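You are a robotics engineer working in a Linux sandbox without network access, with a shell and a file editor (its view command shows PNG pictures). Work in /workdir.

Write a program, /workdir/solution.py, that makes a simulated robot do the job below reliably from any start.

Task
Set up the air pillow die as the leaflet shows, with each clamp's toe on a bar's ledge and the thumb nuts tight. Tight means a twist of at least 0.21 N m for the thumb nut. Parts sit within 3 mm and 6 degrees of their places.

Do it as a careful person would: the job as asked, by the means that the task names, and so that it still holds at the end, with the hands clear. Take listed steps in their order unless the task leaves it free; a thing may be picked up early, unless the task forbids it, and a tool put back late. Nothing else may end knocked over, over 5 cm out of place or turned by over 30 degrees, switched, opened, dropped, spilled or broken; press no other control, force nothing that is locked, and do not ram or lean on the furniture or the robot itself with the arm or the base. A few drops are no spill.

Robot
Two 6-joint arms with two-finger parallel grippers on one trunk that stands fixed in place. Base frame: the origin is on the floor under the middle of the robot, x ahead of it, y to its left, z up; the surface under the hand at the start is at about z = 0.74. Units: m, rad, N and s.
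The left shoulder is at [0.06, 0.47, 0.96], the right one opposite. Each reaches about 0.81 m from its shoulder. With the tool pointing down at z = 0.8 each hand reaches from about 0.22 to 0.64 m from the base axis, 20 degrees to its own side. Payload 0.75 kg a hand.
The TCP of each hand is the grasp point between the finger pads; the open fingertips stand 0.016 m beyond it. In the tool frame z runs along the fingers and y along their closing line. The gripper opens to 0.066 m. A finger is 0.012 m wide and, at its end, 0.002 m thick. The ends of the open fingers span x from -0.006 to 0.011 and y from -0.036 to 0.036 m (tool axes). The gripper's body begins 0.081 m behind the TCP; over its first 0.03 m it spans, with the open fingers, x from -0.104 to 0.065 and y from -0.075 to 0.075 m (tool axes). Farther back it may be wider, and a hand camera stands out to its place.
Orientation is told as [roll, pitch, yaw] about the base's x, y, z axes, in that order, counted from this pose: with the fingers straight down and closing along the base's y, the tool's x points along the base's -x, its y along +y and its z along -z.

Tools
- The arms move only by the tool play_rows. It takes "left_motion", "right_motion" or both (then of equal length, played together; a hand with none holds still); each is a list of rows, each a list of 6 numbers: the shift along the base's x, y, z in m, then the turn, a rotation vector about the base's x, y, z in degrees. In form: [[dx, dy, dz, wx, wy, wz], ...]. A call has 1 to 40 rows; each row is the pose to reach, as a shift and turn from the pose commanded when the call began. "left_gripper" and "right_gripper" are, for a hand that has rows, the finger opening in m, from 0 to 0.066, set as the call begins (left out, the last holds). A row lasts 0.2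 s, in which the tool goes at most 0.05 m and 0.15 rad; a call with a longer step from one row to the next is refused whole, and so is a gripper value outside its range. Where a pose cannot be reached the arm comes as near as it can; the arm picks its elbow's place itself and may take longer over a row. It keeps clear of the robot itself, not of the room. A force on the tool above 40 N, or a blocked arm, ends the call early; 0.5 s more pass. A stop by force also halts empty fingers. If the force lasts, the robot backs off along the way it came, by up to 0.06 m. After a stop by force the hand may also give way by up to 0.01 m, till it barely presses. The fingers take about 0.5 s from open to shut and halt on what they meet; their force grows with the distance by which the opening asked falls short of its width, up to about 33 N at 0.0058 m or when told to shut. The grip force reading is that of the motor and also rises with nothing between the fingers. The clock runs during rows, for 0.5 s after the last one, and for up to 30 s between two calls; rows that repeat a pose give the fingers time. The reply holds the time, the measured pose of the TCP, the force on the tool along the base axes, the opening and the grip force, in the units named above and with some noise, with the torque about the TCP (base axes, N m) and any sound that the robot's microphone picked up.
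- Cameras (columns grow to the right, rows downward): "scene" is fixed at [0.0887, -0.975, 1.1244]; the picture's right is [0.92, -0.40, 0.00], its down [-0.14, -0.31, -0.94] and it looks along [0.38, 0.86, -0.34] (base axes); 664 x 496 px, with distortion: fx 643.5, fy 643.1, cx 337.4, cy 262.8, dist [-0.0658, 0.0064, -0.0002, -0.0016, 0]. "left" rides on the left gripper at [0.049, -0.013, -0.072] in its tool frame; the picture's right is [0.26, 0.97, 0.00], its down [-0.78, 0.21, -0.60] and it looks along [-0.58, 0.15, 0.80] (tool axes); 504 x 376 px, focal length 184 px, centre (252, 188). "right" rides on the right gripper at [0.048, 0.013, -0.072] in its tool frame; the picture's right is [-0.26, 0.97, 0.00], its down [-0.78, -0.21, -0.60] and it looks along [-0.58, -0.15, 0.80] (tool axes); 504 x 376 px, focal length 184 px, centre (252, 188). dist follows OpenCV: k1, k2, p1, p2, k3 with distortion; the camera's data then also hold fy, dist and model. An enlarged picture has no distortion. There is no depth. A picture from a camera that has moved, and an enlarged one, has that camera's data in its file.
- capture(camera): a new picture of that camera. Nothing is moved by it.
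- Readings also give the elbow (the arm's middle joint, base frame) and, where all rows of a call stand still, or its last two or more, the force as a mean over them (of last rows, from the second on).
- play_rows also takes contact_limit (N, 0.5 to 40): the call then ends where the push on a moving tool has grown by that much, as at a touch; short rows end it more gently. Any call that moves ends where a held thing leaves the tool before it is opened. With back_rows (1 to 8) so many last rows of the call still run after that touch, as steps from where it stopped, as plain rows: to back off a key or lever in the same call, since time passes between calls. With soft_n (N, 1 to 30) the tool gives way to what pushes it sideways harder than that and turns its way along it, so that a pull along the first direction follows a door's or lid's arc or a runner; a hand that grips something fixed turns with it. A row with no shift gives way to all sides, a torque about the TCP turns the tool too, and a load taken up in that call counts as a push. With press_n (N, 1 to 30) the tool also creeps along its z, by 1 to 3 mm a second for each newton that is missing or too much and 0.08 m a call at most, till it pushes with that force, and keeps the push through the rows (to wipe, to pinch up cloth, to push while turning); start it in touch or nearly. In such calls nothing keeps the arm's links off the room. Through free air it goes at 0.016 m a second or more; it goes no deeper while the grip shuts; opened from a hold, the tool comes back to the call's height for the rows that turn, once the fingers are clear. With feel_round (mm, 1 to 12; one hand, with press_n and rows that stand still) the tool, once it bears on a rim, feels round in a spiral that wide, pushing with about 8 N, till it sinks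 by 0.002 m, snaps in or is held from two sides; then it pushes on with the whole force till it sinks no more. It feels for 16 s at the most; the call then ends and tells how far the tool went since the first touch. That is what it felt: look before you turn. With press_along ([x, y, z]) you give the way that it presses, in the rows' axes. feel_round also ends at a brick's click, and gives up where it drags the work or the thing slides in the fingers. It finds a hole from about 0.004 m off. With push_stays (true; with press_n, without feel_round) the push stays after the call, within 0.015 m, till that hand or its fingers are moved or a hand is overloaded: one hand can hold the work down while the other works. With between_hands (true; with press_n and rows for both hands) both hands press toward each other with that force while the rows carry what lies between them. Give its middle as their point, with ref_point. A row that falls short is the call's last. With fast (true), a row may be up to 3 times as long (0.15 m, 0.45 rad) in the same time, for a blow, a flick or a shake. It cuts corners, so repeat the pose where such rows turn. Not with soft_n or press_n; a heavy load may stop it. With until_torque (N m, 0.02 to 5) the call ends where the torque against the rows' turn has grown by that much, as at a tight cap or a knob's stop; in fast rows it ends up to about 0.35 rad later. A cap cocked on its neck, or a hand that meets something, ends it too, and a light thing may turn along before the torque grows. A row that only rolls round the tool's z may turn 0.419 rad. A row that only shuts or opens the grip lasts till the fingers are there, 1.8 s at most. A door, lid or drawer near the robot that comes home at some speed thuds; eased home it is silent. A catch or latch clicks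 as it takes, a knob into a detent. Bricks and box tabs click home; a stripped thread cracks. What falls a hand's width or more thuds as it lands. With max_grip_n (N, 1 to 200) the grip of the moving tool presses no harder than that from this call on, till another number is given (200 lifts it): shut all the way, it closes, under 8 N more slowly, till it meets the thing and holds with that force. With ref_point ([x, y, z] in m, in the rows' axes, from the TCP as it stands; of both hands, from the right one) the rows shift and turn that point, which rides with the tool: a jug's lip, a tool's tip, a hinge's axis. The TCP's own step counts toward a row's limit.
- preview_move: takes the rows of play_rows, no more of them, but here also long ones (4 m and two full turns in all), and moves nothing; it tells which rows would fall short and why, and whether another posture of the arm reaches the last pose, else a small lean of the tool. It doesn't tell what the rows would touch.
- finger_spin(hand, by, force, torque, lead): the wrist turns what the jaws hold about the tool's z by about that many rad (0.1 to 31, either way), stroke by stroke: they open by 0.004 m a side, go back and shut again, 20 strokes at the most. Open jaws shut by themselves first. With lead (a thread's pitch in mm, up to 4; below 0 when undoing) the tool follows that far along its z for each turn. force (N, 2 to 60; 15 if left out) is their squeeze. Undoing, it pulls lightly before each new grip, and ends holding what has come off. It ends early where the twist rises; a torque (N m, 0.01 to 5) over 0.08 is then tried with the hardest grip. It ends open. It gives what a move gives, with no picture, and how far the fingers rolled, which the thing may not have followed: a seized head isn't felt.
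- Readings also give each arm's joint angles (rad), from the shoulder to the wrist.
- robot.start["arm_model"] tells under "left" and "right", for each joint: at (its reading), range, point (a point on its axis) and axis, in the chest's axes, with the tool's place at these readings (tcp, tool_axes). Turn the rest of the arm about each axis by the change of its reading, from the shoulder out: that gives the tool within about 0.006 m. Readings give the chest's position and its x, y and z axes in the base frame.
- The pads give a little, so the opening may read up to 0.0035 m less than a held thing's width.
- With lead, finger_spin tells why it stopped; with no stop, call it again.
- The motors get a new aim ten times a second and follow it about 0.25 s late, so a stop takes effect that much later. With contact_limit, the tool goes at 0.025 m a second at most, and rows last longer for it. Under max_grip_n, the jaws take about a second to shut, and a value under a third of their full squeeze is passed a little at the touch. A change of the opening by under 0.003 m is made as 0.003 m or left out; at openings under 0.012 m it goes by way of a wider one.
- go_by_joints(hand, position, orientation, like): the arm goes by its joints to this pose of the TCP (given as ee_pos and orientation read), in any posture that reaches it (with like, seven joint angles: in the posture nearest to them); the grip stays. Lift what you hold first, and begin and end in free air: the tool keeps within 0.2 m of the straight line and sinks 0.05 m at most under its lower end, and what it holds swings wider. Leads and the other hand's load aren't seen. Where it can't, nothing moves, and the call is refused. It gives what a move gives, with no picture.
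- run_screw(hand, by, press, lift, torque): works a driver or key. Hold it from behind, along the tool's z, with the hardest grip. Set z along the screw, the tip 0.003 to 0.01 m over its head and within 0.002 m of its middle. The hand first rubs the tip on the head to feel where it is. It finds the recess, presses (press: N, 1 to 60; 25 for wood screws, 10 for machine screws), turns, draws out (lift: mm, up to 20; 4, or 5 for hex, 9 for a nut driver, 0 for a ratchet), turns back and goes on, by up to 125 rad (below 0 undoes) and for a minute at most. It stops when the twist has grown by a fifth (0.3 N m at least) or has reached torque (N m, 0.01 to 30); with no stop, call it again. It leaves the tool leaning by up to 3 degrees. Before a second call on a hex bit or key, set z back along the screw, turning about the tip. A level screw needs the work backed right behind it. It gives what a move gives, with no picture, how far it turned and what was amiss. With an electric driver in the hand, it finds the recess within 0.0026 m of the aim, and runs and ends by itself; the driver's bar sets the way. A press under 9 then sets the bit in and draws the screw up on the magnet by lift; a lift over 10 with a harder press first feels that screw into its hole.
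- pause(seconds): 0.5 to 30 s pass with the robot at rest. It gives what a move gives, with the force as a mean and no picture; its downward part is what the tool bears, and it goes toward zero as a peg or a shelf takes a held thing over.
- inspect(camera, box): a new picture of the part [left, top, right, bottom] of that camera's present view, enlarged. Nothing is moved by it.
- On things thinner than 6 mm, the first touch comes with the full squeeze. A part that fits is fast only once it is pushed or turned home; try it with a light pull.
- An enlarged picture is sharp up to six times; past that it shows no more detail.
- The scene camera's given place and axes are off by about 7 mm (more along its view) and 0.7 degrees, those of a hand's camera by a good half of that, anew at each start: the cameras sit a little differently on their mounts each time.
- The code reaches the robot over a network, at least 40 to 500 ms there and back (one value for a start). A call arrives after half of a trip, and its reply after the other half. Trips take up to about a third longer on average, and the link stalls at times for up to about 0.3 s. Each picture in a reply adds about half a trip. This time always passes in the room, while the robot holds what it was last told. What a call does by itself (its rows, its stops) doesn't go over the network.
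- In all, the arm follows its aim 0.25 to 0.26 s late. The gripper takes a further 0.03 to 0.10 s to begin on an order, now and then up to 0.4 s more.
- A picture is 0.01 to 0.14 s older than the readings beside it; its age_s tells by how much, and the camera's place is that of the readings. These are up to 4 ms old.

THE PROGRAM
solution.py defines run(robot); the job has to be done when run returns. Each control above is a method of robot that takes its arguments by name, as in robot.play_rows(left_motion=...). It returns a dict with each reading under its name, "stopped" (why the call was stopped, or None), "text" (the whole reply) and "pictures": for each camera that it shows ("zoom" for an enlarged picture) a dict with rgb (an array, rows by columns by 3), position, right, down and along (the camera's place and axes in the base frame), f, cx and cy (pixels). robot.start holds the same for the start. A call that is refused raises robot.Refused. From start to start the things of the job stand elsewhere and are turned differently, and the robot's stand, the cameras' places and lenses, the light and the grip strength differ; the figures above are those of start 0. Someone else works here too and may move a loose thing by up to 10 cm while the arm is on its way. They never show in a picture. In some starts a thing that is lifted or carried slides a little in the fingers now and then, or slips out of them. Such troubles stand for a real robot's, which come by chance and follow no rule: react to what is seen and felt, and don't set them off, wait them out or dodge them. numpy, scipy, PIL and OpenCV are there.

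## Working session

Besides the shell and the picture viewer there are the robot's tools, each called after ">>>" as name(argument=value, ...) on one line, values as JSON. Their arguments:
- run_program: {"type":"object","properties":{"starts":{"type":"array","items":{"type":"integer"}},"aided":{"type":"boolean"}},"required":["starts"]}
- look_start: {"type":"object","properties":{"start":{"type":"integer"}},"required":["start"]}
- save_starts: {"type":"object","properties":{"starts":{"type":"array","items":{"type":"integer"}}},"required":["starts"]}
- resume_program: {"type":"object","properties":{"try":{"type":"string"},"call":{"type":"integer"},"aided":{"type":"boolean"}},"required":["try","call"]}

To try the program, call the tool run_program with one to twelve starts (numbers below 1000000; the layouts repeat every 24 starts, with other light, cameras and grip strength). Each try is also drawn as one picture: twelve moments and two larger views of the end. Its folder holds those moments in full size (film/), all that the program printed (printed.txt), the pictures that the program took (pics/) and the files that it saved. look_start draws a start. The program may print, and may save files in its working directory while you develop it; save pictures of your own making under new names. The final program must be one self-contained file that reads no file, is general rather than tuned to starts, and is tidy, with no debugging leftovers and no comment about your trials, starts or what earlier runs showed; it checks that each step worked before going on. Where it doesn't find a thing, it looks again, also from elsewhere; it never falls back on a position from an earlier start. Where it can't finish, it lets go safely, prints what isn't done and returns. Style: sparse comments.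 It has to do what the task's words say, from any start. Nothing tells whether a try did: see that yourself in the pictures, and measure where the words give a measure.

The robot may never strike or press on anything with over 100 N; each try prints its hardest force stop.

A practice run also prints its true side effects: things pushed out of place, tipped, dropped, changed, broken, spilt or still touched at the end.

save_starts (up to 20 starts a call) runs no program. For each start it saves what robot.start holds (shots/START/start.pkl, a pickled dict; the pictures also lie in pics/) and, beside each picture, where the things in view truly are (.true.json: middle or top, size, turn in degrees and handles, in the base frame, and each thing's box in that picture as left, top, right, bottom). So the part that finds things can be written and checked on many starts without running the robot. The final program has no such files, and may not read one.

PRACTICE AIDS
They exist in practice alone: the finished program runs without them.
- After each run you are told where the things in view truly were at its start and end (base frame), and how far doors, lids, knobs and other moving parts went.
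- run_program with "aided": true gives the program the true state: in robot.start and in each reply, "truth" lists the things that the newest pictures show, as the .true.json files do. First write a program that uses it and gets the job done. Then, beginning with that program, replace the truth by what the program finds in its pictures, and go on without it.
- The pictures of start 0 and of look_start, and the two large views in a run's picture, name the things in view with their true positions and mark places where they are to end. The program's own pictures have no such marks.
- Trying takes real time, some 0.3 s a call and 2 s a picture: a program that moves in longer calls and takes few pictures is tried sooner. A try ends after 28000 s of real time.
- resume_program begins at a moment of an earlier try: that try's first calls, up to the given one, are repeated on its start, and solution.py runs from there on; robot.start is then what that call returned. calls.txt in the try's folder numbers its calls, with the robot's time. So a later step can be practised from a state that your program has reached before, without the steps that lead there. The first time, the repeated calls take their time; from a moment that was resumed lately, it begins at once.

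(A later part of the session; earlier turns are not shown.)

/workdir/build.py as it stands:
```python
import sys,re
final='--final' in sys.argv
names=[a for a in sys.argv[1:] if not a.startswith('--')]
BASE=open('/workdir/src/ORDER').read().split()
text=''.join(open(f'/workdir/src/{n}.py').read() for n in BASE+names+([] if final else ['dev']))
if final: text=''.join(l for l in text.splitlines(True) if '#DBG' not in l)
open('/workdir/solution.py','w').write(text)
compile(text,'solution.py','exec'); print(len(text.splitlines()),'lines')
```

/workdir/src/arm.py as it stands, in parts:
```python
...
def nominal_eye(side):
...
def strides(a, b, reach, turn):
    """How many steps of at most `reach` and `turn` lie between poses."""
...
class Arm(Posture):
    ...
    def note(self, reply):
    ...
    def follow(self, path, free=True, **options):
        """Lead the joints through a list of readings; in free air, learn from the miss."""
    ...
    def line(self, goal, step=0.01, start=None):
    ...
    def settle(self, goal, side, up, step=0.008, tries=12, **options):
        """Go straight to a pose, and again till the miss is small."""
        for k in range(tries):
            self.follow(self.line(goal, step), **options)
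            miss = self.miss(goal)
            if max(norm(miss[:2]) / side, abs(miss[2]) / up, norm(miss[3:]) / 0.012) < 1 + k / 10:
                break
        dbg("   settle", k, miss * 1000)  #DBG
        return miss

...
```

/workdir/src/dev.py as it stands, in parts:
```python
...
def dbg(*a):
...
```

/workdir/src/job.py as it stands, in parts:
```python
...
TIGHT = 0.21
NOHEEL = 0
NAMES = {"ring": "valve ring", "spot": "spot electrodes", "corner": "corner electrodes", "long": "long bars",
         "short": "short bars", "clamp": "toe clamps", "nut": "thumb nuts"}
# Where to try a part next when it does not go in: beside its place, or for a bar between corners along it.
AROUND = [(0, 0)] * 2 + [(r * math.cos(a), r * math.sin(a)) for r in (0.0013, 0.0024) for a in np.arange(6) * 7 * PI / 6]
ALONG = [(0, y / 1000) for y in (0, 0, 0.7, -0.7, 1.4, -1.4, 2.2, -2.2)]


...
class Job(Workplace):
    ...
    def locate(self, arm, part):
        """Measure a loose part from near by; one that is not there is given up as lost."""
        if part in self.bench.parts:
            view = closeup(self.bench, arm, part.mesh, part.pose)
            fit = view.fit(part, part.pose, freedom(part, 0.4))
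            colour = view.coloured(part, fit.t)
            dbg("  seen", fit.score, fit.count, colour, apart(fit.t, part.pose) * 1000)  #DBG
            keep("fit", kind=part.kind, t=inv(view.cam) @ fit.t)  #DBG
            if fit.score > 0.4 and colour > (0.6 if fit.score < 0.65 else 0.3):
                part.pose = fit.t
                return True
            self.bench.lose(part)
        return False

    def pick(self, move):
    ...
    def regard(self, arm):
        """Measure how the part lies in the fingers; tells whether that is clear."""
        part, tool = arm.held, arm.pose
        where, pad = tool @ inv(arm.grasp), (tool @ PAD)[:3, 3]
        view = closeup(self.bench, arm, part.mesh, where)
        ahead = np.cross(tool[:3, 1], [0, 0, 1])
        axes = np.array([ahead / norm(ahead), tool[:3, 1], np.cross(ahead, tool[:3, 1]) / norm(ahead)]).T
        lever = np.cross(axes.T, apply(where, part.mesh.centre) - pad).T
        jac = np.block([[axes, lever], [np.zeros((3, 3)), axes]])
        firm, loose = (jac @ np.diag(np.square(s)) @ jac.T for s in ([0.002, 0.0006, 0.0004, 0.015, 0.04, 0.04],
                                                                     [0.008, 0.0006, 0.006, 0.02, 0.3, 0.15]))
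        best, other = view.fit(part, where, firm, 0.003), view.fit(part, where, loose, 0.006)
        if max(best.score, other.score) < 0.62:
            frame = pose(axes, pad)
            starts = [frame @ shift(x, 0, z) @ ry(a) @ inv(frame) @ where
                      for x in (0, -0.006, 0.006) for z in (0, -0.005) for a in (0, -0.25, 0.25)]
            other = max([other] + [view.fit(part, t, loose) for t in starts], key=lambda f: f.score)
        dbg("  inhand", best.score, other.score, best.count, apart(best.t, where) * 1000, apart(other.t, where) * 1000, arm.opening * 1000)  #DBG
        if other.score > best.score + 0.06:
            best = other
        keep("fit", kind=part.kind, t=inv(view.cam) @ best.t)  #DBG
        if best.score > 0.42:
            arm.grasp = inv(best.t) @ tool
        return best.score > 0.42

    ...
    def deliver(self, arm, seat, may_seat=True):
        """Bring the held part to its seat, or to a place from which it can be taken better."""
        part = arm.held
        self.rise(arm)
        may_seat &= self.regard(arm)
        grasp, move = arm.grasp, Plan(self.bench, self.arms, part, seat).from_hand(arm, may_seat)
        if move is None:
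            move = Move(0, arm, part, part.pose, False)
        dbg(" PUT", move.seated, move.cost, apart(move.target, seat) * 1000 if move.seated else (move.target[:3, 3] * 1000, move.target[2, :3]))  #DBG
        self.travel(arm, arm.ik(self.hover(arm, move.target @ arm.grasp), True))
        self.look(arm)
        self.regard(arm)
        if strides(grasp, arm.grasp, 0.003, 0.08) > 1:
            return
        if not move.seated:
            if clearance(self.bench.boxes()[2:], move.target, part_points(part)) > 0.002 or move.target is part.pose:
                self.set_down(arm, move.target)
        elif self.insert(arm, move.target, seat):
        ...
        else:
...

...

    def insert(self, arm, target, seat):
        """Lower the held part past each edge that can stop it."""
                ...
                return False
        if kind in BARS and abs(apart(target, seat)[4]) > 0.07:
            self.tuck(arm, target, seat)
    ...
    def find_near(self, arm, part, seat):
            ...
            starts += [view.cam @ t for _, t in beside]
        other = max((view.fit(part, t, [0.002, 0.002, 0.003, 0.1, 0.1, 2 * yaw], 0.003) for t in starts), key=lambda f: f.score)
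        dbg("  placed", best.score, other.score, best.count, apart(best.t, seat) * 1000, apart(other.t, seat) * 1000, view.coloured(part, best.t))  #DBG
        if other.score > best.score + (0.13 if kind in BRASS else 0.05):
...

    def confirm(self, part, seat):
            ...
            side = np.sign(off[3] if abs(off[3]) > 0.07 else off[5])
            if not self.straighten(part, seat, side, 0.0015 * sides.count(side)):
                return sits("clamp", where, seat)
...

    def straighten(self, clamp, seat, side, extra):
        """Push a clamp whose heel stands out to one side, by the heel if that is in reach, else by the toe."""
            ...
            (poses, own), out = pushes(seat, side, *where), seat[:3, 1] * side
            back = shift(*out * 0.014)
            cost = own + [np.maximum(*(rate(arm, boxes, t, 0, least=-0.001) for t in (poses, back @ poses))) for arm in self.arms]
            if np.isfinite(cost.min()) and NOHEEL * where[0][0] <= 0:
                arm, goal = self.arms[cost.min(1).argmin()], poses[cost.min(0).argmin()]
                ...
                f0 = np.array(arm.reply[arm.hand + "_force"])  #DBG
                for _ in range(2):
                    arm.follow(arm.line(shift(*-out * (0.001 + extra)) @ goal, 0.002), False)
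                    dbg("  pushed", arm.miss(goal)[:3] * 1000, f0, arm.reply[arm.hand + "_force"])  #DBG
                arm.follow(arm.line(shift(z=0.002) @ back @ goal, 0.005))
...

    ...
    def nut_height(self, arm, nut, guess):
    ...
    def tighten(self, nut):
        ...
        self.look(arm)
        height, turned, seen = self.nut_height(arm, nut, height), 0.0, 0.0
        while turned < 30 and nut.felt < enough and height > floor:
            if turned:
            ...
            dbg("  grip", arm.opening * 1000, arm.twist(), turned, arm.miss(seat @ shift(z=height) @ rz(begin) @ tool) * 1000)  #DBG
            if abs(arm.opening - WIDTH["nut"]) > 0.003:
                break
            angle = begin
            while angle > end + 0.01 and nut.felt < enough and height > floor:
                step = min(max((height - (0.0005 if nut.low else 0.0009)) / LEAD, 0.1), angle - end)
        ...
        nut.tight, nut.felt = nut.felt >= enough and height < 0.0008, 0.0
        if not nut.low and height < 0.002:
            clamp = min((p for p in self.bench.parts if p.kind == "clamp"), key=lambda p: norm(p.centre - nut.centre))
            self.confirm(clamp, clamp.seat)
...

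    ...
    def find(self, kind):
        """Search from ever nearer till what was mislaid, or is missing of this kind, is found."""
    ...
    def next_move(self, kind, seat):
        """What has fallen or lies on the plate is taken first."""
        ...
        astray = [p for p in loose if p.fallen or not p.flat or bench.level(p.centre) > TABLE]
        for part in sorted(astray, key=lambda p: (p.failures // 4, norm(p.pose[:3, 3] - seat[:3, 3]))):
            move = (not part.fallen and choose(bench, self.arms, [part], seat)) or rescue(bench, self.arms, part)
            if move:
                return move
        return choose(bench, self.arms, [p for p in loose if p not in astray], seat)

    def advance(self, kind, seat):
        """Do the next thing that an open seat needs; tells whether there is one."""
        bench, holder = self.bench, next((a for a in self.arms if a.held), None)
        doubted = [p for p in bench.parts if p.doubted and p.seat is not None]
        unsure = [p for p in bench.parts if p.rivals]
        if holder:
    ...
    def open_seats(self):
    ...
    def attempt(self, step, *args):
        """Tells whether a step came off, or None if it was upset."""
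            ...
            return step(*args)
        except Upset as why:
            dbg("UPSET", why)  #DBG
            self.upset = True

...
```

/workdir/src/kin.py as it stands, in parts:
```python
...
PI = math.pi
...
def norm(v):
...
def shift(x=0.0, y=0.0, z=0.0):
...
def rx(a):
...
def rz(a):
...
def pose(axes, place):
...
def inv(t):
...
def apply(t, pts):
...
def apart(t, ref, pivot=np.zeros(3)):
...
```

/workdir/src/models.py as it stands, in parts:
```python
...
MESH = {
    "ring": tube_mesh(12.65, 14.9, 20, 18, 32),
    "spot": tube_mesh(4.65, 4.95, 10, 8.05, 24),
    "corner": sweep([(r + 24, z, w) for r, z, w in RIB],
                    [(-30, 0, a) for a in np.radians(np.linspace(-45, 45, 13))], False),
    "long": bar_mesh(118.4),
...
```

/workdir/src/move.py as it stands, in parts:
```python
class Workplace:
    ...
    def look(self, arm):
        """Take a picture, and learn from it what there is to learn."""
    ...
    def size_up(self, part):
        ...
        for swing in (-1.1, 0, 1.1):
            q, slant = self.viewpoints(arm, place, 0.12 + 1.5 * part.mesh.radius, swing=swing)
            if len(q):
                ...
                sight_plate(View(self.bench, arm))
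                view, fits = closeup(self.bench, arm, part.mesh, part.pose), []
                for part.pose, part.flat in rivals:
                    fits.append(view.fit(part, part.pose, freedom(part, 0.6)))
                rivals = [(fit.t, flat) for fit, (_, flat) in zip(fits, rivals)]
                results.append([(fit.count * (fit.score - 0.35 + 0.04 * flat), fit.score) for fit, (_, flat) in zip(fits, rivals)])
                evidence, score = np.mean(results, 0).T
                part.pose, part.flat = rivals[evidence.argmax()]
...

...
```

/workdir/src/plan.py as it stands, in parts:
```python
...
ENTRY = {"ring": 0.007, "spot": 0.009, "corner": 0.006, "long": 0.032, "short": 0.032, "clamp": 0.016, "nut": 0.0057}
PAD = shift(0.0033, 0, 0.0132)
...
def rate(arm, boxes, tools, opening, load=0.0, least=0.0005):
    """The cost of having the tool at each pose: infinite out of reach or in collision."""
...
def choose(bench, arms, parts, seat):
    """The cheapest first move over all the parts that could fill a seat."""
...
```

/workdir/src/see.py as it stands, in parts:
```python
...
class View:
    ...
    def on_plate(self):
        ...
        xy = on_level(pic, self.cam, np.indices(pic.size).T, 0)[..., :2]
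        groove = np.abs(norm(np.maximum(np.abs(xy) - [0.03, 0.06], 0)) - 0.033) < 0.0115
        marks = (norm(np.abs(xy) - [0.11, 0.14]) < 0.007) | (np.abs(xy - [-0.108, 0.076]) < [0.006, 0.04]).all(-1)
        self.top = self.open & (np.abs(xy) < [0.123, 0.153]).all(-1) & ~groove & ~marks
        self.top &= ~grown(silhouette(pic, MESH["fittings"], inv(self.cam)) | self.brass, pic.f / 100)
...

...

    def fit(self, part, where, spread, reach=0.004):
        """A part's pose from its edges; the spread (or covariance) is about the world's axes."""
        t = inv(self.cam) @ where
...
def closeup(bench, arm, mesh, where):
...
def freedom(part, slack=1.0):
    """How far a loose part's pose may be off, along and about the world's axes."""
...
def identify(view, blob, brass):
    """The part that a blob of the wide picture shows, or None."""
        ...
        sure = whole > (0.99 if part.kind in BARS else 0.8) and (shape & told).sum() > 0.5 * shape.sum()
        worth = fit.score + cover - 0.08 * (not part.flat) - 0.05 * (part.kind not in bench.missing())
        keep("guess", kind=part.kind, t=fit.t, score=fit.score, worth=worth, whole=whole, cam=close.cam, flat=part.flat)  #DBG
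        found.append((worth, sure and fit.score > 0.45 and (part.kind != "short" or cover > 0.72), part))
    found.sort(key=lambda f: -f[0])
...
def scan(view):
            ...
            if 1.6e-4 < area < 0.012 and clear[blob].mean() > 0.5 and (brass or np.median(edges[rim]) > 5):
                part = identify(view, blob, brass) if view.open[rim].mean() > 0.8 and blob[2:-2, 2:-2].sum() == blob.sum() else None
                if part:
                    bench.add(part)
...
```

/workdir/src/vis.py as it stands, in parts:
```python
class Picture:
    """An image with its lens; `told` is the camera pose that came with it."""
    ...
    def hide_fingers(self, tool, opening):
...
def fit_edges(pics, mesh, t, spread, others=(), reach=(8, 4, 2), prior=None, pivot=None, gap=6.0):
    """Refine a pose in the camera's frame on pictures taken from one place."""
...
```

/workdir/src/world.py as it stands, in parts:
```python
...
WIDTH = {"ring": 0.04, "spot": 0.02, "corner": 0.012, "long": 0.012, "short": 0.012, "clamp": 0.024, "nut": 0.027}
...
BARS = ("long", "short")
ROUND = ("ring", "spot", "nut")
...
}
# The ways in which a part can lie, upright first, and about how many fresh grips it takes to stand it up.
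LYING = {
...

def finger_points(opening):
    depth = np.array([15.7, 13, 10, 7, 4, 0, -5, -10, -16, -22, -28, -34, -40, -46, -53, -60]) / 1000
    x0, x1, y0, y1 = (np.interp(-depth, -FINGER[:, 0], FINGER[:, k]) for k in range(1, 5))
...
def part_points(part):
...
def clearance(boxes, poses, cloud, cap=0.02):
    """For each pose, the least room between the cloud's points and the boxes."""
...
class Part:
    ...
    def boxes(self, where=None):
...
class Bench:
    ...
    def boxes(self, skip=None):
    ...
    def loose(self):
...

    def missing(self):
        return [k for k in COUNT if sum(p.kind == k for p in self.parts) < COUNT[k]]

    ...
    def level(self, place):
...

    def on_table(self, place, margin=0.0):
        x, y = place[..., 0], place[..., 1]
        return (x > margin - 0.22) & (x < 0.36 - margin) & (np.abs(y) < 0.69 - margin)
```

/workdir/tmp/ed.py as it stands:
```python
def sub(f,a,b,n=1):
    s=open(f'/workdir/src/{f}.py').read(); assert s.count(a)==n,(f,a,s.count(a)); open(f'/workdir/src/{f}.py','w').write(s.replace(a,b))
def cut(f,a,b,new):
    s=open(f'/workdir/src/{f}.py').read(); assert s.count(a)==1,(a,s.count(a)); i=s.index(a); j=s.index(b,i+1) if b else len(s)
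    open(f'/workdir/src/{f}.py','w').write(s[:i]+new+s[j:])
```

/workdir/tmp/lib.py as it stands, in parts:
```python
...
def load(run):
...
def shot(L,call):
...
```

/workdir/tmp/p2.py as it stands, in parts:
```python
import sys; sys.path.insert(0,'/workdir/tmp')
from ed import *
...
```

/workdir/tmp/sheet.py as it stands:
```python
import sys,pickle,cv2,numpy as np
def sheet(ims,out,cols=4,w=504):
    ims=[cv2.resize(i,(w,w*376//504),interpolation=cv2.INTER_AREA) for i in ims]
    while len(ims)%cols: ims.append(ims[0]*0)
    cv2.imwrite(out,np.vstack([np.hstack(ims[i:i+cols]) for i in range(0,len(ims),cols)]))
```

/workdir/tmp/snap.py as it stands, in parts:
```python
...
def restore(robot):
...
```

```bash
cd /workdir; cp -r src old/src_pre029; cat > tmp/p1.py <<'EOF'
import sys; sys.path.insert(0,'/workdir/tmp')
from ed import *
sub('job','NOHEEL = 0\n','')
sub('job',' and NOHEEL * where[0][0] <= 0','')
# insertion
sub('job','''# Where to try a part next when it does not go in: beside its place, or for a bar between corners along it.
''','''# Where to try a part next when it does not go in.
''')
sub('job','''ALONG = [(0, y / 1000) for y in (0, 0, 0.7, -0.7, 1.4, -1.4, 2.2, -2.2)]
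''','')
cut('job','    def insert(self, arm, target, seat):','        if kind in BARS and abs(apart(target, seat)[4]) > 0.07:','''    def dip(self, arm, target, gate):
        """Bring a bar between its corners: one end goes in first and is drawn against its corner."""
        pitch = 0.005 / arm.held.mesh.verts[:, 1].max()

        def at(end, height, along, pitch=pitch):
            return shift(z=gate + height) @ target @ shift(y=end * along) @ rx(-end * pitch) @ arm.grasp

        cost = rate(arm, self.bench.boxes(), np.array([at(1, 0, 0), at(-1, 0, 0)]), arm.opening, arm.load, -0.003)
        grasp, ends = arm.grasp, (1, -1) if cost[0] < cost[1] else (-1, 1)
        for end in ends[:1 + np.isfinite(cost.max())]:
            arm.settle(at(end, 0.012, -0.0023), 0.0008, 0.003, tries=6)
            miss = arm.settle(at(end, 0.0005, -0.0023), 0.002, 0.0015, 0.003, 3)
            if miss[2] < 0.003:
                across, home = at(end, 0.0005, 0.0016), at(end, -0.011, 0.0012, 0)
                arm.follow(arm.line(across, 0.002), False)
                dbg("  across", end, cost, miss[:3] * 1000, arm.miss(across)[:3] * 1000)  #DBG
                arm.follow(arm.line(home, 0.003, across), False)
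                miss = arm.miss(home)
            self.regard(arm)
            dbg("  dip", end, miss * 1000, apart(arm.grasp, grasp) * 1000)  #DBG
            if apply(inv(target) @ arm.pose @ inv(arm.grasp), [[0, s * 0.005 / pitch, 0] for s in (1, -1)])[:, 2].max() < gate - 0.0035:
                return strides(grasp, arm.grasp, 0.004, 0.12) < 1
            arm.follow(arm.line(shift(z=0.012) @ arm.pose, 0.004))
            self.look(arm)
            if not self.regard(arm) or strides(grasp, arm.grasp, 0.004, 0.12) > 1:
                break
        return False

    def insert(self, arm, target, seat):
        """Lower the held part past each edge that can stop it."""
        kind, gap = arm.held.kind, self.gap(arm.held.kind, seat)
        gate, offsets, above = ENTRY[kind] - target[2, 3] + seat[2, 3], AROUND, 0.0065
        if len(gap) == 2:
            dbg("  gap", gap[0][1] * 1000, gap[1][1] * 1000)  #DBG
            target = target @ shift(y=(gap[1][1] - gap[0][1]) / 2)
        if kind in BARS:
            if not self.dip(arm, target, gate):
                return False
            gate, offsets, above = ENTRY["corner"], AROUND[:8], 0.005
        depth, height, grasp = max(gate - 0.011, -0.002), gate, arm.grasp
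        for k, offset in enumerate(offsets):
            aim = target @ shift(*offset)
            if k:
                arm.follow(arm.line(shift(z=max(gate - height, 0) + above) @ arm.pose, 0.004))
                if k % 4 == 1 or kind in BARS:
                    self.look(arm)
                    self.regard(arm)
                if strides(grasp, arm.grasp, 0.004, 0.1) > 1 or k > 2 and height > gate + 0.004:
                    return False
            goal = aim @ arm.grasp
            arm.settle(shift(z=max(gate, height) + above) @ goal, 0.0006, 0.0025, tries=8)
            for press in (0, 0.003):
                arm.follow(arm.line(shift(z=depth - press) @ goal, 0.003), False)
                height = arm.miss(goal)[2]
                dbg("  down", k, gate * 1000, arm.miss(goal) * 1000)  #DBG
                if height < max(min(depth + 0.004, gate - 0.004), 0.001) or height > gate + 0.004:
                    break
            if height < max(gate - 0.0035, 0.002):
                target = aim
                break
        else:
            return False
''')
sub('arm','''        for k in range(tries):
            self.follow(self.line(goal, step), **options)
''','''        for k in range(tries):
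            via = shift(z=max(goal[2, 3] - self.pose[2, 3], 0)) @ self.pose
            self.follow(self.line(via, step) * bool(via[2, 3] > self.pose[2, 3] + 0.003) + self.line(goal, step, via), **options)
''')
sub('arm','"""Go straight to a pose, and again till the miss is small."""','"""Go to a pose, upward first, and again till the miss is small."""')
sub('job','''        may_seat &= self.regard(arm)
''','''        may_seat &= self.regard(arm) and (part.kind not in ROUND or norm((arm.grasp @ PAD)[:2, 3]) < 0.005)
''')
# blocked seat
sub('job','''        for part in sorted(astray, key=lambda p: (p.failures // 4, norm(p.pose[:3, 3] - seat[:3, 3]))):
''','''        blockers = bench.blockers(kind, seat)
        for part in sorted(blockers or astray, key=lambda p: (p.failures // 4, norm(p.pose[:3, 3] - seat[:3, 3]))):
''')
sub('job','''        return choose(bench, self.arms, [p for p in loose if p not in astray], seat)
''','''        return choose(bench, self.arms, [p for p in loose if p not in astray and not blockers], seat)
''')
sub('job','''            if move is None:
                self.find(kind)
                return any(p.rivals for p in bench.parts) or self.next_move(kind, seat) is not None
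            self.pick(move)
''','''            if move:
                self.pick(move)
            elif bench.blockers(kind, seat):
                part = bench.blockers(kind, seat)[0]
                part.seat, part.doubted = seat, True
            else:
                self.find(kind)
                return any(p.rivals for p in bench.parts) or self.next_move(kind, seat) is not None
''')
sub('world','''    def missing(self):
''','''    def blockers(self, kind, seat):
        return [p for p in self.loose() if p.kind == kind and clearance(p.boxes(), seat @ shift(z=0.003), part_points(p)) < 0]

    def missing(self):
''')
# sunk fits
sub('world','''    def on_table(self, place, margin=0.0):
''','''    def sunk(self, part):
        """By how much a part's pose would put it through what it lies on."""
        pts = apply(part.pose, part.mesh.verts)
        return max((self.level(pts) - 0.006 * in_groove(pts) - pts[:, 2]).max() - 0.001, 0)

    def on_table(self, place, margin=0.0):
''')
sub('world','''def finger_points(opening):
''','''def in_groove(place):
    return np.abs(norm(np.maximum(np.abs(place[..., :2]) - [0.03, 0.06], 0)) - 0.033) < 0.0115


def finger_points(opening):
''')
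sub('see','''        groove = np.abs(norm(np.maximum(np.abs(xy) - [0.03, 0.06], 0)) - 0.033) < 0.0115
''','')
sub('see','& ~groove & ~marks','& ~in_groove(xy) & ~marks')
sub('see','''- 0.05 * (part.kind not in bench.missing())
''','''- 0.05 * (part.kind not in bench.missing())
        worth -= min(40 * bench.sunk(part), 0.12)
''')
sub('move','''                view, fits = closeup(self.bench, arm, part.mesh, part.pose), []
                for part.pose, part.flat in rivals:
                    fits.append(view.fit(part, part.pose, freedom(part, 0.6)))
                rivals = [(fit.t, flat) for fit, (_, flat) in zip(fits, rivals)]
                results.append([(fit.count * (fit.score - 0.35 + 0.04 * flat), fit.score) for fit, (_, flat) in zip(fits, rivals)])
''','''                view = closeup(self.bench, arm, part.mesh, part.pose)
                results.append([])
                for k, (part.pose, part.flat) in enumerate(rivals):
                    fit = view.fit(part, part.pose, freedom(part, 0.6))
                    part.pose, rivals[k] = fit.t, (fit.t, part.flat)
                    worth = fit.score - 0.35 + 0.04 * part.flat - min(40 * self.bench.sunk(part), 0.12)
                    results[-1].append((fit.count * worth, fit.score))
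''')
sub('move','0.12 + 1.5 * part.mesh.radius','0.17 + part.mesh.radius')
sub('see','''                part = identify(view, blob, brass) if view.open[rim].mean() > 0.8 and blob[2:-2, 2:-2].sum() == blob.sum() else None
''','''                whole = pic.hidden[rim].mean() < 0.2 and view.open[rim].mean() > 0.55 and blob[2:-2, 2:-2].sum() == blob.sum()
                part = identify(view, blob, brass) if whole else None
''')
# slides
sub('see','''    def fit(self, part, where, spread, reach=0.004):
''','''    def measure(self, part, starts, spread, reach=0.004):
        """The best fit from several starts. A bar or corner looks much the same when slid along itself."""
        best = max((self.fit(part, t, spread, reach) for t in starts), key=lambda f: f.score)
        if best.score < 0.72:
            for other in [self.fit(part, best.t @ t, spread, reach) for t in SLIDES.get(part.kind, [])]:
                best = other if other.score > best.score + 0.03 and other.count > 0.8 * best.count else best
        return best

    def fit(self, part, where, spread, reach=0.004):
''')
sub('world','''# The ways in which a part can lie''','''SLIDES = {"corner": shift(-0.03) @ rz(np.array([0.13, -0.13, 0.26, -0.26, 0.4, -0.4])) @ shift(0.03),
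          **{kind: shift(y=np.array([0.005, -0.005, 0.01, -0.01])) for kind in BARS}}
# The ways in which a part can lie''')
sub('job','fit = view.fit(part, part.pose, freedom(part, 0.4))','fit = view.measure(part, [part.pose], freedom(part, 0.4))')
sub('job','view.fit(part, where, firm, 0.003), view.fit(part, where, loose, 0.006)','view.fit(part, where, firm, 0.003), view.measure(part, [where], loose, 0.006)')
sub('job','''        other = max((view.fit(part, t, [0.002, 0.002, 0.003, 0.1, 0.1, 2 * yaw], 0.003) for t in starts), key=lambda f: f.score)
''','''        other = view.measure(part, starts, [0.002, 0.002, 0.003, 0.1, 0.1, 2 * yaw], 0.003)
''')
# nut defences
sub('job','''        height, turned, seen = self.nut_height(arm, nut, height), 0.0, 0.0
''','''        first = height = self.nut_height(arm, nut, height)
        turned = seen = 0.0
''')
sub('job','''            if abs(arm.opening - WIDTH["nut"]) > 0.003:
                break
''','''            if abs(arm.opening - WIDTH["nut"]) > 0.003:
                nut.doubted = True
                break
''')
sub('job','''        if not nut.low and height < 0.002:
''','''        if turned >= 30 and height > max(first - 0.0015, 0.002):
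            # The thread has not taken: the nut may be upside down.
            nut.seat, nut.rivals = None, [(nut.pose, False), (nut.pose @ shift(z=0.017) @ rx(PI), False)]
        elif not nut.low and height < 0.002:
''')
sub('job','''        except Upset as why:
            dbg("UPSET", why)  #DBG
''','''        except (Upset, ValueError, IndexError, cv2.error):
            dbg("UPSET", _tb.format_exc()[-700:] if not isinstance(__import__("sys").exc_info()[1], Upset) else __import__("sys").exc_info()[1])  #DBG
''')
EOF
python tmp/p1.py && python build.py job; python tmp/sh.py 027_start113 130 330 search identify | cut -c1-900
```

```text
2296 lines
[133] placed 0.76 0.79 [0.23 0.99 -0.93 0.04 -3.4 -0.03] 
[133] MOVE spot ('right', True, (0.9), 18, 0.02, 90) [-167 -176 -3.15] [0. -50 0.] 210  [136] seen 0.8 208 0.94 [138] seen 0.8 217 0.95 [140] closed 18 20  [142] inhand 0.86 0.86 [142] PUT True 0.49 [0. 0. 0. 0. 0. 628]  [145] inhand 0.85 0.85 [150] down 0 9.0 [0.87 0.23 -0.6] [155] placed 0.72 0.71 [0.72 0.18 -0.91 -0.43 -3.33 -0.01] 
[155] MOVE corner ('left', True, (2.2), 40, 0.01, 0) [-17 464 0.32] [51 81 -6.] 239  [159] seen 0.8 309 0.96 [161] seen 0.72 280 0.89 [164] closed 12 12  [166] inhand 0.67 0.67 [166] PUT True 0.67 [0. 0. 0. 0. 0. 0.]  [169] inhand 0.69 0.68 [175] down 0 6.0 [0.55 0.17 0.41] [175] along -0.4  [176] along -0.4  [177] along -0.06  [182] placed 0.83 0.83 [0.32 -0.14 0.03 0.1 -1.7 -1.73] 
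[182] MOVE corner ('left', False, (3.2), 0, 0.01, 0) [23 381 -0.28] [51 -81 -6.] 280  [185] seen 0.8 311 0.85 [187] seen 0.83 279 0.91 [190] closed 12 12  [192] inhand 0.8 0.8 [192] PUT False 2.71 (array([-171, 111, -16]), array([0., 0., 1.]))  [195] inhand 0.82 0.8 
[199] MOVE corner ('right', True, (1.2), 31, 0.01, 0) [-172 112 0.] [51 -81 -6.] 309  [203] seen 0.7 298 0.93 [206] seen 0.71 273 0.97 [211] closed 12 12  [213] inhand 0.68 0.67 [213] PUT True 0.35 [0. 0. 0. 0. 0. 0.]  [216] inhand 0.67 0.67 [221] down 0 6.0 [-0.84 -0.24 0.74] [221] along -0.77  [222] along -0.46  [223] along -0.1  [228] placed 0.69 0.7 [0.18 -0.67 -0.17 0.47 -0.95 -2.52] 
[228] MOVE corner ('left', False, (4.5), 31, 0.01, 0) [116 309 -0.13] [-51 81 -6.] 351  [232] seen 0.79 301 0.88 [234] seen 0.7 283 0.96 [238] closed 12 12  [240] inhand 0.7 0.7 [240] PUT False 2.96 (array([-172, 80 , -16]), array([0., 0., 1.]))  [243] inhand 0.75 0.75 
[247] MOVE corner ('right', True, (1.5), 31, 0.01, 0) [-172 80 0.] [-51 81 -6.] 384  [251] seen 0.67 304 0.94 [253] seen 0.65 285 0.96 [256] closed 12 12  [258] inhand 0.61 0.63 [258] PUT True 0.59 [0. 0. 0. 0. 0. 0.]  [261] inhand 0.67 0.66 [265] down 0 6.0 [0.5 0.17 -0.] [265] along -0.64  [266] along -0.77  [267] along -0.1  [272] placed 0.67 0.67 [0.44 0.42 -0.09 -0.3 1.72 4.93] 
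[272] MOVE corner ('left', False, (6.8), 40, 0.01, -42) [167 390 -0.1] [-51 -81 -6.] 419  [276] seen 0.78 285 0.97 [279] seen 0.73 286 0.96 [281] closed 12 12  [283] inhand 0.29 0.33 [283] PUT False 2.48 (array([-171, -79, -16]), array([0., 0., 1.]))  [286] inhand 0.28 0.3 
[290] MOVE corner ('right', True, (0.8), 0, 0.01, 0) [-172 -80 0.] [-51 -81 -6.] 452  [294] seen 0.56 305 0.81 [298] seen 0.53 281 0.86 [300] closed 12 12  [302] inhand 0.56 0.58 [302] PUT True 0.62 [0. -0. 0. 0. 0. 0.]  [305] inhand 0.49 0.47 [308] down 0 6.0 [-0.32 0.56 2.47] [309] down 0 6.0 [-0.05 1.3 0.07] [309] along -0.94  [310] along -1.07  [311] along -1.06  [312] along -1.09  [313] along -1.18  [319] placed 0.49 0.52 [-0.53 0.42 0.29 0.94 -1.2 48] 
[319] MOVE long ('left', False, (16), 10, 0.01, 0) [-129 312 -0.13] [60 0. -6.] 498  [323] seen 0.84 338 0.91 [325] seen 0.8 348 0.85 [327] closed 11 12  
[328] UPSET stopped in row 9 (left hand): the held thing left the tool; the commanded pose is now the measured one 
```

```bash
cd /workdir; cat tmp/lib.py tmp/snap.py src/e12.py; python tmp/sh.py 027_start105 900 1000 | cut -c1-900
```

```text
import pickle,cv2,sys,time,json,glob
sys.path.insert(0,'/workdir/tmp')
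def keep(*a,**k): pass
def dbg(*a): print(*a)
for f in open('/workdir/src/ORDER').read().split(): exec(compile(open('/workdir/src/'+f+'.py').read(),f,'exec'))
from sheet import sheet
np.set_printoptions(precision=2,suppress=True,linewidth=200)
def draw(pic,items,scale=1,label=None,gamma=.75):
    im=cv2.resize((255*(pic.rgb[:,:,::-1]/255)**gamma).astype('u1'),None,fx=scale,fy=scale,interpolation=cv2.INTER_CUBIC)
    for k,(mesh,t) in enumerate(items):
        o=Outline(pic,mesh,t,[x for j,x in enumerate(items) if j!=k],gap=3/scale)
        if len(o.pts):
            for u,v in (o.image(pic,t)[0]+.5)*scale-.5:
                im[int(round(v)),int(round(u))]=[(0,0,255),(255,255,0),(255,0,255),(0,255,0)][k%4]
    if label is not None: cv2.putText(im,str(label),(5,20),0,.6,(0,255,255),2)
    return im
def load(run):
    d='/workdir/runs/'+run
    return pickle.load(open(d+'/log.pkl','rb')),pickle.load(open(d+'/notes.pkl','rb'))
def shot(L,call):
    p=dict(list(L[call][2]['pictures'].values())[0]); 
    if p['rgb'].ndim<3: p['rgb']=cv2.imdecode(p['rgb'],1)
    return p
"""snap.py RUN CALL -> src/state.py : the program's state just after that call."""
import sys,io,pickle,zlib,base64,contextlib
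sys.path.insert(0,'/workdir/tmp')
from fake import *
run,call=sys.argv[1],int(sys.argv[2])
made=[]
def hook(m):
    init=m.Workplace.__init__
    def wrapped(self,*a,**k): made.append(self); init(self,*a,**k)
    m.Workplace.__init__=wrapped
    if hasattr(m,'restore'):
        r0=m.restore
        def r1(robot): made.append(r0(robot)); return made[-1]
        m.restore=r1
with contextlib.redirect_stdout(io.StringIO()): m=replay(run,upto=call,hook=hook)
sys.modules['sol']=m
w=made[0]
for a in w.arms:
    if hasattr(a,'frame'):
        for k in('rgb','tone','maps'): a.frame.__dict__.pop(k,None)
class P(pickle.Pickler):
    def persistent_id(self,o):
        if type(o).__name__=='Logged': return 'robot'
        if type(o).__name__=='Mesh':
            return next(k for k,v in m.MESH.items() if v is o)
b=io.BytesIO(); P(b).dump(w)
open('/workdir/src/state.py','w').write('''

def restore(robot):
    import pickle, zlib, base64, io
    class U(pickle.Unpickler):
        def persistent_load(self, i): return robot if i == 'robot' else MESH[i]
        def find_class(self, mod, name): return globals()[name] if mod == 'sol' else super().find_class(mod, name)
    w = U(io.BytesIO(zlib.decompress(base64.b85decode(%r)))).load()
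    return w
''' % base64.b85encode(zlib.compress(b.getvalue())).decode())
print('state at',call,[(p.kind,p.seat is not None) for p in w.bench.parts], w.active and w.active.hand)


def run(robot):
    job = restore(robot)
    for arm in job.arms: arm.note(robot.start)
    clamp = [p for p in job.bench.parts if p.kind == "clamp" and p.seat is not None][-1]
    print(job.confirm(clamp, STUDS[0]))
    print("\n".join(t[:150] for t in TEXT if "settle" not in t))
[900] closed 23 24  [902] inhand 0.64 0.65 [902] PUT False 8.88 (array([-173, -73, -15]), array([0., 0., 1.]))  [905] inhand 0.65 0.66 
[910] MOVE clamp ('left', True, (7.4), 46, 0.02, 0) [-172 -64 -11] [102 0. 0.] 1573  [914] seen 0.65 205 0.99 [917] seen 0.68 284 0.99 [919] closed 23 24  [921] inhand 0.68 0.66 [921] PUT True 6.06 [0. 0. 12 0. 0. -436]  [924] inhand 0.69 0.69 [933] down 0 4.0 [1.97 0.35 3.83] [934] down 0 4.0 [2.34 0.05 3.21] [937] inhand 0.71 0.71 [942] down 1 4.0 [1.41 -1.37 3.96] [943] down 1 4.0 [2.69 -1.88 4.12] [950] down 2 4.0 [1.96 -1.21 3.74] [951] down 2 4.0 [2.07 -1.21 3.84] [957] down 3 4.0 [2.01 -0.1 -0.53] [962] placed 0.11 0.74 [0.03 -0.62 2.53 -101 -16 -429] [962] straighten left 2.66 [16 19 -22 308 -592 420]  [967] pushed [1.87 3.35 -2.39 [972] placed 0.3 0.73 [0.26 -1.14 2.57 -127 -7.44 -280] [972] straighten left 2.66 [16 19 -22 308 -592 420]  [978] pushed [2.85 0.83 2.48 [983] placed 0.28 0.75 [0.46 -1.24 2.44 -133 3.46 -252] [983] straighten left 2.66 [16 19 -22 308 -592 420]  [988]
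```

```bash
cd /workdir; cat > tmp/t1.py <<'EOF'
from lib import *
L,N=load('027_start113')
for n in N:
    if n['tag']=='fit' and n['call'] in(283,286,294,298,302,305,319,272,228,213):
        pic=Picture(shot(L,n['call'])); hand=L[n['call']][1]['camera']
        pic.hide_fingers(inv(nominal_eye(1 if hand=='left' else -1)),L[n['call']][2][hand+'_opening'])
        out=[]
        for s in [np.eye(4),*SLIDES['corner']]:
            t=n['t']@s
            px=max(0.004*pic.f/apply(t,MESH['corner'].centre)[2],3)
            f=fit_edges([pic],MESH['corner'],t,[.004,.004,.002,.05,.05,.15],reach=[r for r in(px,px/2,px/4) if r>3]+[3],gap=5)
            out.append('%.2f/%d(%d)'%(f.score,f.count,np.degrees(apart(f.t,n['t'])[5])))
        print(n['call'],*out)
EOF
cd tmp && python t1.py; cd ..; cat tmp/fake.py | head -60
```

```text
"""Replay a run's log against the current solution.py (as long as calls agree)."""
import sys,pickle,cv2,numpy as np,importlib.util
class Stop(BaseException): pass
class Replay:
    class Refused(Exception): pass
    def __init__(self,run,upto=10**9,strict=False):
        self.L=pickle.load(open(f'/workdir/runs/{run}/log.pkl','rb')); self.start=self.L[0][2]; self.i=0; self.upto=upto; self.strict=strict
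    def __getattr__(self,name):
        def call(**k):
            self.i+=1
            if self.i>=len(self.L) or self.i>self.upto: raise Stop('end')
            n,kk,r=self.L[self.i]
            if n!=name: raise Stop(f'diverged at {self.i}: {name} vs {n}')
            if isinstance(r,str): raise self.Refused(r)
            r=dict(r)
            if r.get('pictures'): r['pictures']={c:{**p,'rgb':cv2.imdecode(p['rgb'],1)} for c,p in r['pictures'].items()}
            return r
        return call
def replay(run,path=None,upto=10**9,hook=None):
    spec=importlib.util.spec_from_file_location('sol',path or f'/workdir/runs/{run}/solution.py'); m=importlib.util.module_from_spec(spec); spec.loader.exec_module(m)
    if hook: hook(m)
    try: m.run(Replay(run,upto))
    except Stop as e:
        print('stopped:',e); tb=e.__traceback__; fr=[]
        while tb: fr.append(tb.tb_frame); tb=tb.tb_next
        m.FRAMES={f.f_code.co_name:f.f_locals for f in fr}
    return m
if __name__=='__main__': replay(sys.argv[1],sys.argv[2] if len(sys.argv)>2 else None)Traceback (most recent call last):
  File "/workdir/tmp/t1.py", line 6, in <module>
    pic.hide_fingers(inv(nominal_eye(1 if hand=='left' else -1)),L[n['call']][2][hand+'_opening'])
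                                                                 ~~~~~~~~~~~~~~~^^^^^^^^^^^^^^^^^
KeyError: 'right_opening'
```

```bash
cd /workdir/tmp; sed -i "s/L\[n\['call'\]\]\[2\]\[hand+'_opening'\]/opening(L,n['call'],hand)/" t1.py; cat >> lib.py <<'EOF'
def opening(L,call,hand):
    return next(L[k][2][hand+'_opening'] for k in range(call,-1,-1) if isinstance(L[k][2],dict) and hand+'_opening' in L[k][2])
EOF
python t1.py
```

```text
213 0.68/213(0) 0.68/213(0) 0.68/210(0) 0.35/171(14) 0.32/262(-16) 0.37/136(25) 0.29/287(-23)
228 0.65/304(0) 0.65/300(0) 0.65/304(0) 0.31/256(16) 0.35/350(-15) 0.28/239(20) 0.34/354(-23)
272 0.60/299(0) 0.55/304(0) 0.61/299(0) 0.32/337(14) 0.32/262(-7) 0.37/330(23) 0.32/244(-22)
283 0.33/208(-5) 0.27/261(12) 0.69/185(-17) 0.26/260(12) 0.69/185(-17) 0.20/295(23) 0.69/188(-17)
286 0.28/231(1) 0.29/258(8) 0.50/186(-20) 0.22/279(17) 0.72/186(-21) 0.20/297(20) 0.72/187(-21)
294 0.57/307(0) 0.52/285(8) 0.66/344(-14) 0.50/281(11) 0.78/350(-18) 0.43/260(23) 0.78/350(-18)
298 0.52/278(0) 0.52/251(6) 0.53/315(-8) 0.51/223(15) 0.67/358(-18) 0.48/201(18) 0.67/358(-18)
302 0.57/220(0) 0.52/180(9) 0.58/271(-12) 0.51/158(14) 0.73/291(-17) 0.44/115(26) 0.73/291(-17)
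305 0.48/207(1) 0.46/174(9) 0.53/262(-11) 0.44/161(11) 0.70/286(-17) 0.40/114(25) 0.70/284(-17)
319 0.45/303(1) 0.41/283(5) 0.50/326(-8) 0.38/278(13) 0.69/358(-19) 0.35/261(20) 0.70/356(-19)
```

```bash
cd /workdir; time python tmp/snap.py 027_start105 960 | tail -2 | cut -c1-600; python build.py job state e12; sed -n 958,964p runs/027_start105/calls.txt | cut -c1-120
```

```text
state at 960 [('nut', False), ('nut', False), ('clamp', False), ('nut', False), ('clamp', False), ('nut', False), ('clamp', False), ('ring', True), ('spot', True), ('spot', True), ('corner', True), ('corner', True), ('corner', True), ('long', True), ('long', True), ('corner', True), ('short', True), ('short', True), ('clamp', True)] left
2313 lines
958 1646.2 s play_rows
959 1648.3 s play_rows
960 1649.4 s play_rows
961 1649.6 s capture
962 1650.1 s inspect
963 1652.5 s play_rows
964 1654.8 s play_rows
real	0m59.084s
user	1m8.:00s
sys	0m0.775s
```

>>> resume_program(try="027_start105", call=960)

```text
start 105: the program ran to its end; ended at 1751 s after 62 calls; force stops 1, the hardest at 53 N; side effects: none; picture: runs/029_start105/film.png
truly, at the start (base frame, m): corner electrode middle [0.596, 0.466, 0.756], turned -177.0 degrees; corner electrode middle [0.734, 0.515, 0.756], turned 47.0 degrees; corner electrode middle [0.789, 0.366, 0.756], turned -14.0 degrees; corner electrode middle [0.625, 0.356, 0.756], turned 38.0 degrees; long bar electrode middle [0.716, 0.214, 0.756], turned -30.0 degrees; toe clamp middle [0.56, -0.408, 0.745], turned -32.0 degrees; short bar electrode middle [0.403, 0.427, 0.756], turned 170.0 degrees; toe clamp middle [0.475, -0.179, 0.745], turned -176.0 degrees; long bar electrode middle [0.5, 0.318, 0.756], turned 81.0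 degrees; toe clamp middle [0.558, -0.132, 0.745], turned -17.0 degrees; short bar electrode middle [0.428, 0.34, 0.756], turned 172.0 degrees; toe clamp middle [0.486, -0.269, 0.745], turned -111.0 degrees; valve ring electrode middle [0.746, -0.314, 0.753], turned 143.0 degrees; spot electrode middle [0.383, -0.392, 0.753], turned 132.0 degrees; spot electrode middle [0.421, -0.137, 0.753], turned 168.0 degrees; thumb nut middle [0.385, -0.275, 0.747], turned 27.0 degrees
truly, at the end (base frame, m): corner electrode middle [0.621, -0.032, 0.766], turned -91.0 degrees; corner electrode middle [0.518, 0.131, 0.766], turned 90.0 degrees; corner electrode middle [0.518, -0.031, 0.766], turned 180.0 degrees; corner electrode middle [0.621, 0.131, 0.766], turned 0.0 degrees; long bar electrode middle [0.508, 0.049, 0.766], turned 90.0 degrees; toe clamp middle [0.56, -0.408, 0.745], turned -32.0 degrees; short bar electrode middle [0.569, -0.043, 0.766], turned -180.0 degrees; toe clamp middle [0.662, 0.049, 0.761], turned -90.0 degrees; long bar electrode middle [0.633, 0.051, 0.766], turned -90.0 degrees; toe clamp middle [0.558, -0.132, 0.745], turned -17.0 degrees; short bar electrode middle [0.571, 0.142, 0.766], turned 0.0 degrees; toe clamp middle [0.486, -0.269, 0.745], turned -111.0 degrees; valve ring electrode middle [0.57, 0.09, 0.769], turned -84.0 degrees; spot electrode middle [0.57, 0.0, 0.769], turned 65.0 degrees; spot electrode middle [0.57, 0.037, 0.769], turned -144.0 degrees; thumb nut middle [0.385, -0.275, 0.747], turned 27.0 degrees
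True
[3]   placed 0.09 0.71 153 [ 2.92  2.32  0.22  9.29 -3.11 32.18] [   0.34   -0.64    2.54 -100.4   -14.66 -429.13] 0.79
[3]   straighten left False 1.0 0.0 2.72 [  11.39   17.63  -22.37  239.1  -675.21  150.31]
[7]   pushed [ 4.05  4.77 -1.29] [-1.5  2.3 -0.4] [16.5, -11.8, -2.4]
[8]   pushed [ 1.3  -2.5   5.69] [-1.5  2.3 -0.4] [0.5, -0.6, 1.2]
[13]   placed 0.44 0.82 136 [   1.     -0.02    1.45   -9.66  -11.97 -251.74] [  -0.05   -0.64    2.4  -115.27  -10.07 -270.69] 0.97
[13]   straighten left False 1.0 1.5 2.72 [  11.39   17.63  -22.37  239.1  -675.21  150.31]
[19]   pushed [3.32 0.53 4.91] [-5.2  4.5  1.2] [-10.2, 9.0, 2.3]
[20]   pushed [ 2.13 -0.48  4.23] [-5.2  4.5  1.2] [-10.4, 8.1, 1.1]
[25]   placed 0.5 0.74 134 [  0.58  -0.91   1.03 -93.52  -6.08 -14.66] [  -0.3    -0.91    1.64 -155.02    2.73  -23.05] 0.98
[25]   straighten left False 1.0 3.0 2.72 [  11.39   17.63  -22.37  239.1  -675.21  150.31]
[32]   pushed [ 2.47 -6.48  9.88] [-6.8  5.2  0.5] [-13.2, 11.4, 3.5]
[33]   pushed [ 0.8  -5.01  5.62] [-6.8  5.2  0.5] [4.6, -3.2, -0.2]
[38]   placed 0.49 0.78 137 [  1.66  -0.73   1.43 -83.86  -3.31 -15.09] [   0.74   -0.77    2.03 -154.18   -0.38  -21.85] 0.95
[38]   straighten left False 1.0 4.5 2.72 [  11.39   17.63  -22.37  239.1  -675.21  150.31]
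[45]   pushed [ 0.65 -7.38  8.99] [ 1.9 -1.  -2. ] [-5.6, 5.9, 2.9]
[46]   pushed [ 0.68 -6.96  6.02] [ 1.9 -1.  -2. ] [1.7, -0.9, 0.4]
[51]   placed 0.43 0.71 140 [  1.28  -0.68   1.5  -81.38 -15.98   0.68] [   0.64   -0.77    2.18 -154.53    1.91  -13.85] 0.96
[51]   straighten left False 1.0 6.0 2.72 [  11.39   17.63  -22.37  239.1  -675.21  150.31]
[56]   pushed [ 1.46 -8.71 13.18] [ 4.5 -3.1 -0.2] [-6.7, 5.7, 3.4]
[57]   pushed [ 1.66 -8.27  9.86] [ 4.5 -3.1 -0.2] [6.5, -4.0, 0.0]
[62]   placed 0.72 0.75 131 [ 0.66 -0.82 -0.53 -5.82  7.02 -2.49] [ 0.86 -0.91 -0.68 -9.82  6.56 -1.59] 0.96
calls 63 real 63 cpu 6
```

```bash
cd /workdir; grep -E "settle|pushed|UPSET|haul" runs/029_start105/dbg.txt | cut -c1-140; cat > tmp/t2.py <<'EOF'
from lib import *
L,N=load(sys.argv[1])
for i,(n,k,r) in enumerate(L):
    if isinstance(r,dict) and r.get('stopped'): print(i,r['stopped'])
for n in N:
    if n['tag']=='follow' and int(sys.argv[2])<=n['call']<=int(sys.argv[3]): print(n['call'],'goal-before',(n['goal']-n['before'])*1000,'miss',(n['q']-n['goal'])*1000,'edge',(n['edge']-n['goal'])*1000,n['q'][2].round(2))
EOF
cd tmp; python t2.py 029_start105 40 58
```

```text
[6]    settle 1 [-0.15  0.82 -0.76 -1.72  1.14  5.37]
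[7]   pushed [ 4.05  4.77 -1.29] [-1.5  2.3 -0.4] [16.5, -11.8, -2.4]
[8]   pushed [ 1.3  -2.5   5.69] [-1.5  2.3 -0.4] [0.5, -0.6, 1.2]
[18]    settle 3 [-0.09 -1.    0.18 -1.94  3.2  -1.33]
[19]   pushed [3.32 0.53 4.91] [-5.2  4.5  1.2] [-10.2, 9.0, 2.3]
[20]   pushed [ 2.13 -0.48  4.23] [-5.2  4.5  1.2] [-10.4, 8.1, 1.1]
[31]    settle 3 [ 0.4  -1.05  0.5  -3.81 -0.76 -2.37]
[32]   pushed [ 2.47 -6.48  9.88] [-6.8  5.2  0.5] [-13.2, 11.4, 3.5]
[33]   pushed [ 0.8  -5.01  5.62] [-6.8  5.2  0.5] [4.6, -3.2, -0.2]
[44]    settle 4 [-0.19  0.06 -1.33 -1.32 -2.09  2.2 ]
[45]   pushed [ 0.65 -7.38  8.99] [ 1.9 -1.  -2. ] [-5.6, 5.9, 2.9]
[46]   pushed [ 0.68 -6.96  6.02] [ 1.9 -1.  -2. ] [1.7, -0.9, 0.4]
[55]    settle 2 [ 0.09 -0.98  0.46 -2.29 -2.91  0.26]
[56]   pushed [ 1.46 -8.71 13.18] [ 4.5 -3.1 -0.2] [-6.7, 5.7, 3.4]
[57]   pushed [ 1.66 -8.27  9.86] [ 4.5 -3.1 -0.2] [6.5, -4.0, 0.0]
40 goal-before [  0.    82.17   6.12  29.01 -74.81 -38.06] miss [  0.06   5.14 -14.01  -0.08   1.45  -2.3 ] edge [  0.63  -7.26 -17.08   4.09 -10.42  -5.28] 0.72
41 goal-before [ 0.   -5.14 14.01  0.   -1.45  2.3 ] miss [-0.22  1.34  5.89 -5.23 -2.74  4.  ] edge [  0.63 -46.42   7.45   1.76 -10.78   1.66] 0.74
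42 goal-before [ 0.   -1.34 -5.89  5.31  2.74 -4.  ] miss [ -0.03  -0.13 -10.07 -11.06   5.64   9.15] edge [  0.63  -8.54 -15.08   4.11 -10.78  -4.71] 0.73
43 goal-before [ 0.    0.   10.07 11.06 -5.64 -9.15] miss [-0.48  1.31  8.33 -2.61 -3.74 -1.45] edge [  0.63 -27.63   5.97   6.11 -10.78  -6.71] 0.75
44 goal-before [ 0.   -1.18 -8.33  2.61  3.74  1.45] miss [-0.16  0.4   4.99  6.85 -6.9  -8.94] edge [  0.63  -8.51 -13.08   6.76  -9.85  -6.34] 0.74
45 goal-before [ -26.14   81.43 -172.28   -9.7    96.07    3.24] miss [ -2.06 -13.31   0.26   1.52   4.7   -3.74] edge [ -0.09  -8.79 -14.56  -0.42   0.09   1.66] 0.57
46 goal-before [ 1.65 13.31  0.   -1.19 -4.7   3.74] miss [ -0.   -10.76   5.08  -2.8   -4.51   3.03] edge [ 1.35 -8.79 -5.36 -0.42 -9.85  1.66] 0.58
47 goal-before [ 27.17 -75.11 163.21   4.18 -81.96   4.  ] miss [ -1.38   0.88   7.57   8.    -6.69 -12.91] edge [  1.35 -46.74   3.97   5.05  -9.85   1.66] 0.75
48 goal-before [  0.   -74.     9.28 -24.6   62.72  29.31] miss [-0.82 -1.96 -4.89  2.51  3.67 -0.53] edge [  0.8  -46.75 -14.5   -0.53   0.07   3.66] 0.75
52 goal-before [  1.62  -1.53  -4.72 -11.66   9.99  15.43] miss [-1.21 -0.59 -0.13  0.86 -5.63 -2.18] edge [  1.69 -46.29 -14.53  -1.16  -0.86   3.79] 0.74
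53 goal-before [  1.38  82.    -7.52  25.82 -65.99 -29.78] miss [ -0.36   7.27 -15.83  -0.58   5.72  -3.12] edge [  1.69  -8.61 -14.3    3.05  -8.18  -6.34] 0.72
54 goal-before [ 0.   -7.27 15.83  0.58 -5.72  3.12] miss [-0.1   6.78 -4.25  4.92  1.52 -9.09] edge [  0.8  -46.48   2.08   3.19  -9.61   4.34] 0.73
55 goal-before [ 0.   -6.41  4.25 -4.92 -1.52  9.09] miss [-0.83  0.24 -1.21  2.85 -2.64 -4.13] edge [  0.8  -48.18   3.14  -1.42  -9.99   6.34] 0.74
56 goal-before [ -27.49   89.28 -182.52   -6.46  100.41   -1.22] miss [ -0.3  -23.57   9.27  -2.37  -0.61   4.3 ] edge [ -0.09 -10.62 -12.54  -1.96   0.58   7.37] 0.56
57 goal-before [ 0.   23.57 -9.27  2.08  0.61 -4.3 ] miss [ -0.11 -22.45  20.79   8.61 -17.06 -13.11] edge [  0.8  -10.62 -12.54   3.37   0.58  -5.56] 0.57
58 goal-before [ 29.18 -71.48 164.19  -5.86 -78.01  19.8 ] miss [-2.51 -8.17 16.12 -0.25 -8.48 -2.83] edge [  1.69 -48.23   3.44  -2.14  -9.33   7.37] 0.75
```

View /workdir/runs/029_start105/film.png

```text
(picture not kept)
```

```bash
cd /workdir; cat > tmp/p2.py <<'EOF'
import sys; sys.path.insert(0,'/workdir/tmp')
from ed import *
sub('job','''            back = shift(*out * 0.014)
''','''            stand = 0.005 + max((apply(clamp.pose, [[x, 0, 0] for x in where[0]]) - seat[:3, 3]) @ out)
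            back = shift(*out * stand)
''')
sub('job','''                for _ in range(2):
                    arm.follow(arm.line(shift(*-out * (0.001 + extra)) @ goal, 0.002), False)
''','''                for way in [*np.arange(stand - 0.003, -extra, -0.003), -0.002 - extra, -0.002 - extra]:
                    arm.follow(arm.line(shift(*out * way) @ goal, 0.0015), False)
''')
sub('job','self.straighten(part, seat, side, 0.0015 * sides.count(side))','self.straighten(part, seat, side, 0.001 * min(sides.count(side), 5))')
EOF
python tmp/p2.py; cat > src/e13.py <<'EOF'


def run(robot):
    job = restore(robot)
    for arm in job.arms: arm.note(robot.start)
    tries = 0
    while job.open_seats() and job.open_seats()[0][0] in KINDS and tries < 14:
        tries += 1
        job.attempt(job.advance, *job.open_seats()[0])
EOF
echo 'KINDS = BARS' > src/k.py
python tmp/snap.py 027_start118 739 | tail -1 | cut -c1-600; python build.py job state e13 k
```

```text
state at 739 [('nut', False), ('clamp', False), ('clamp', False), ('nut', False), ('clamp', False), ('nut', False), ('short', False), ('clamp', False), ('nut', False), ('ring', True), ('spot', True), ('spot', True), ('corner', True), ('corner', True), ('corner', True), ('corner', True), ('long', True), ('short', False), ('long', True)] right
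2316 lines
```

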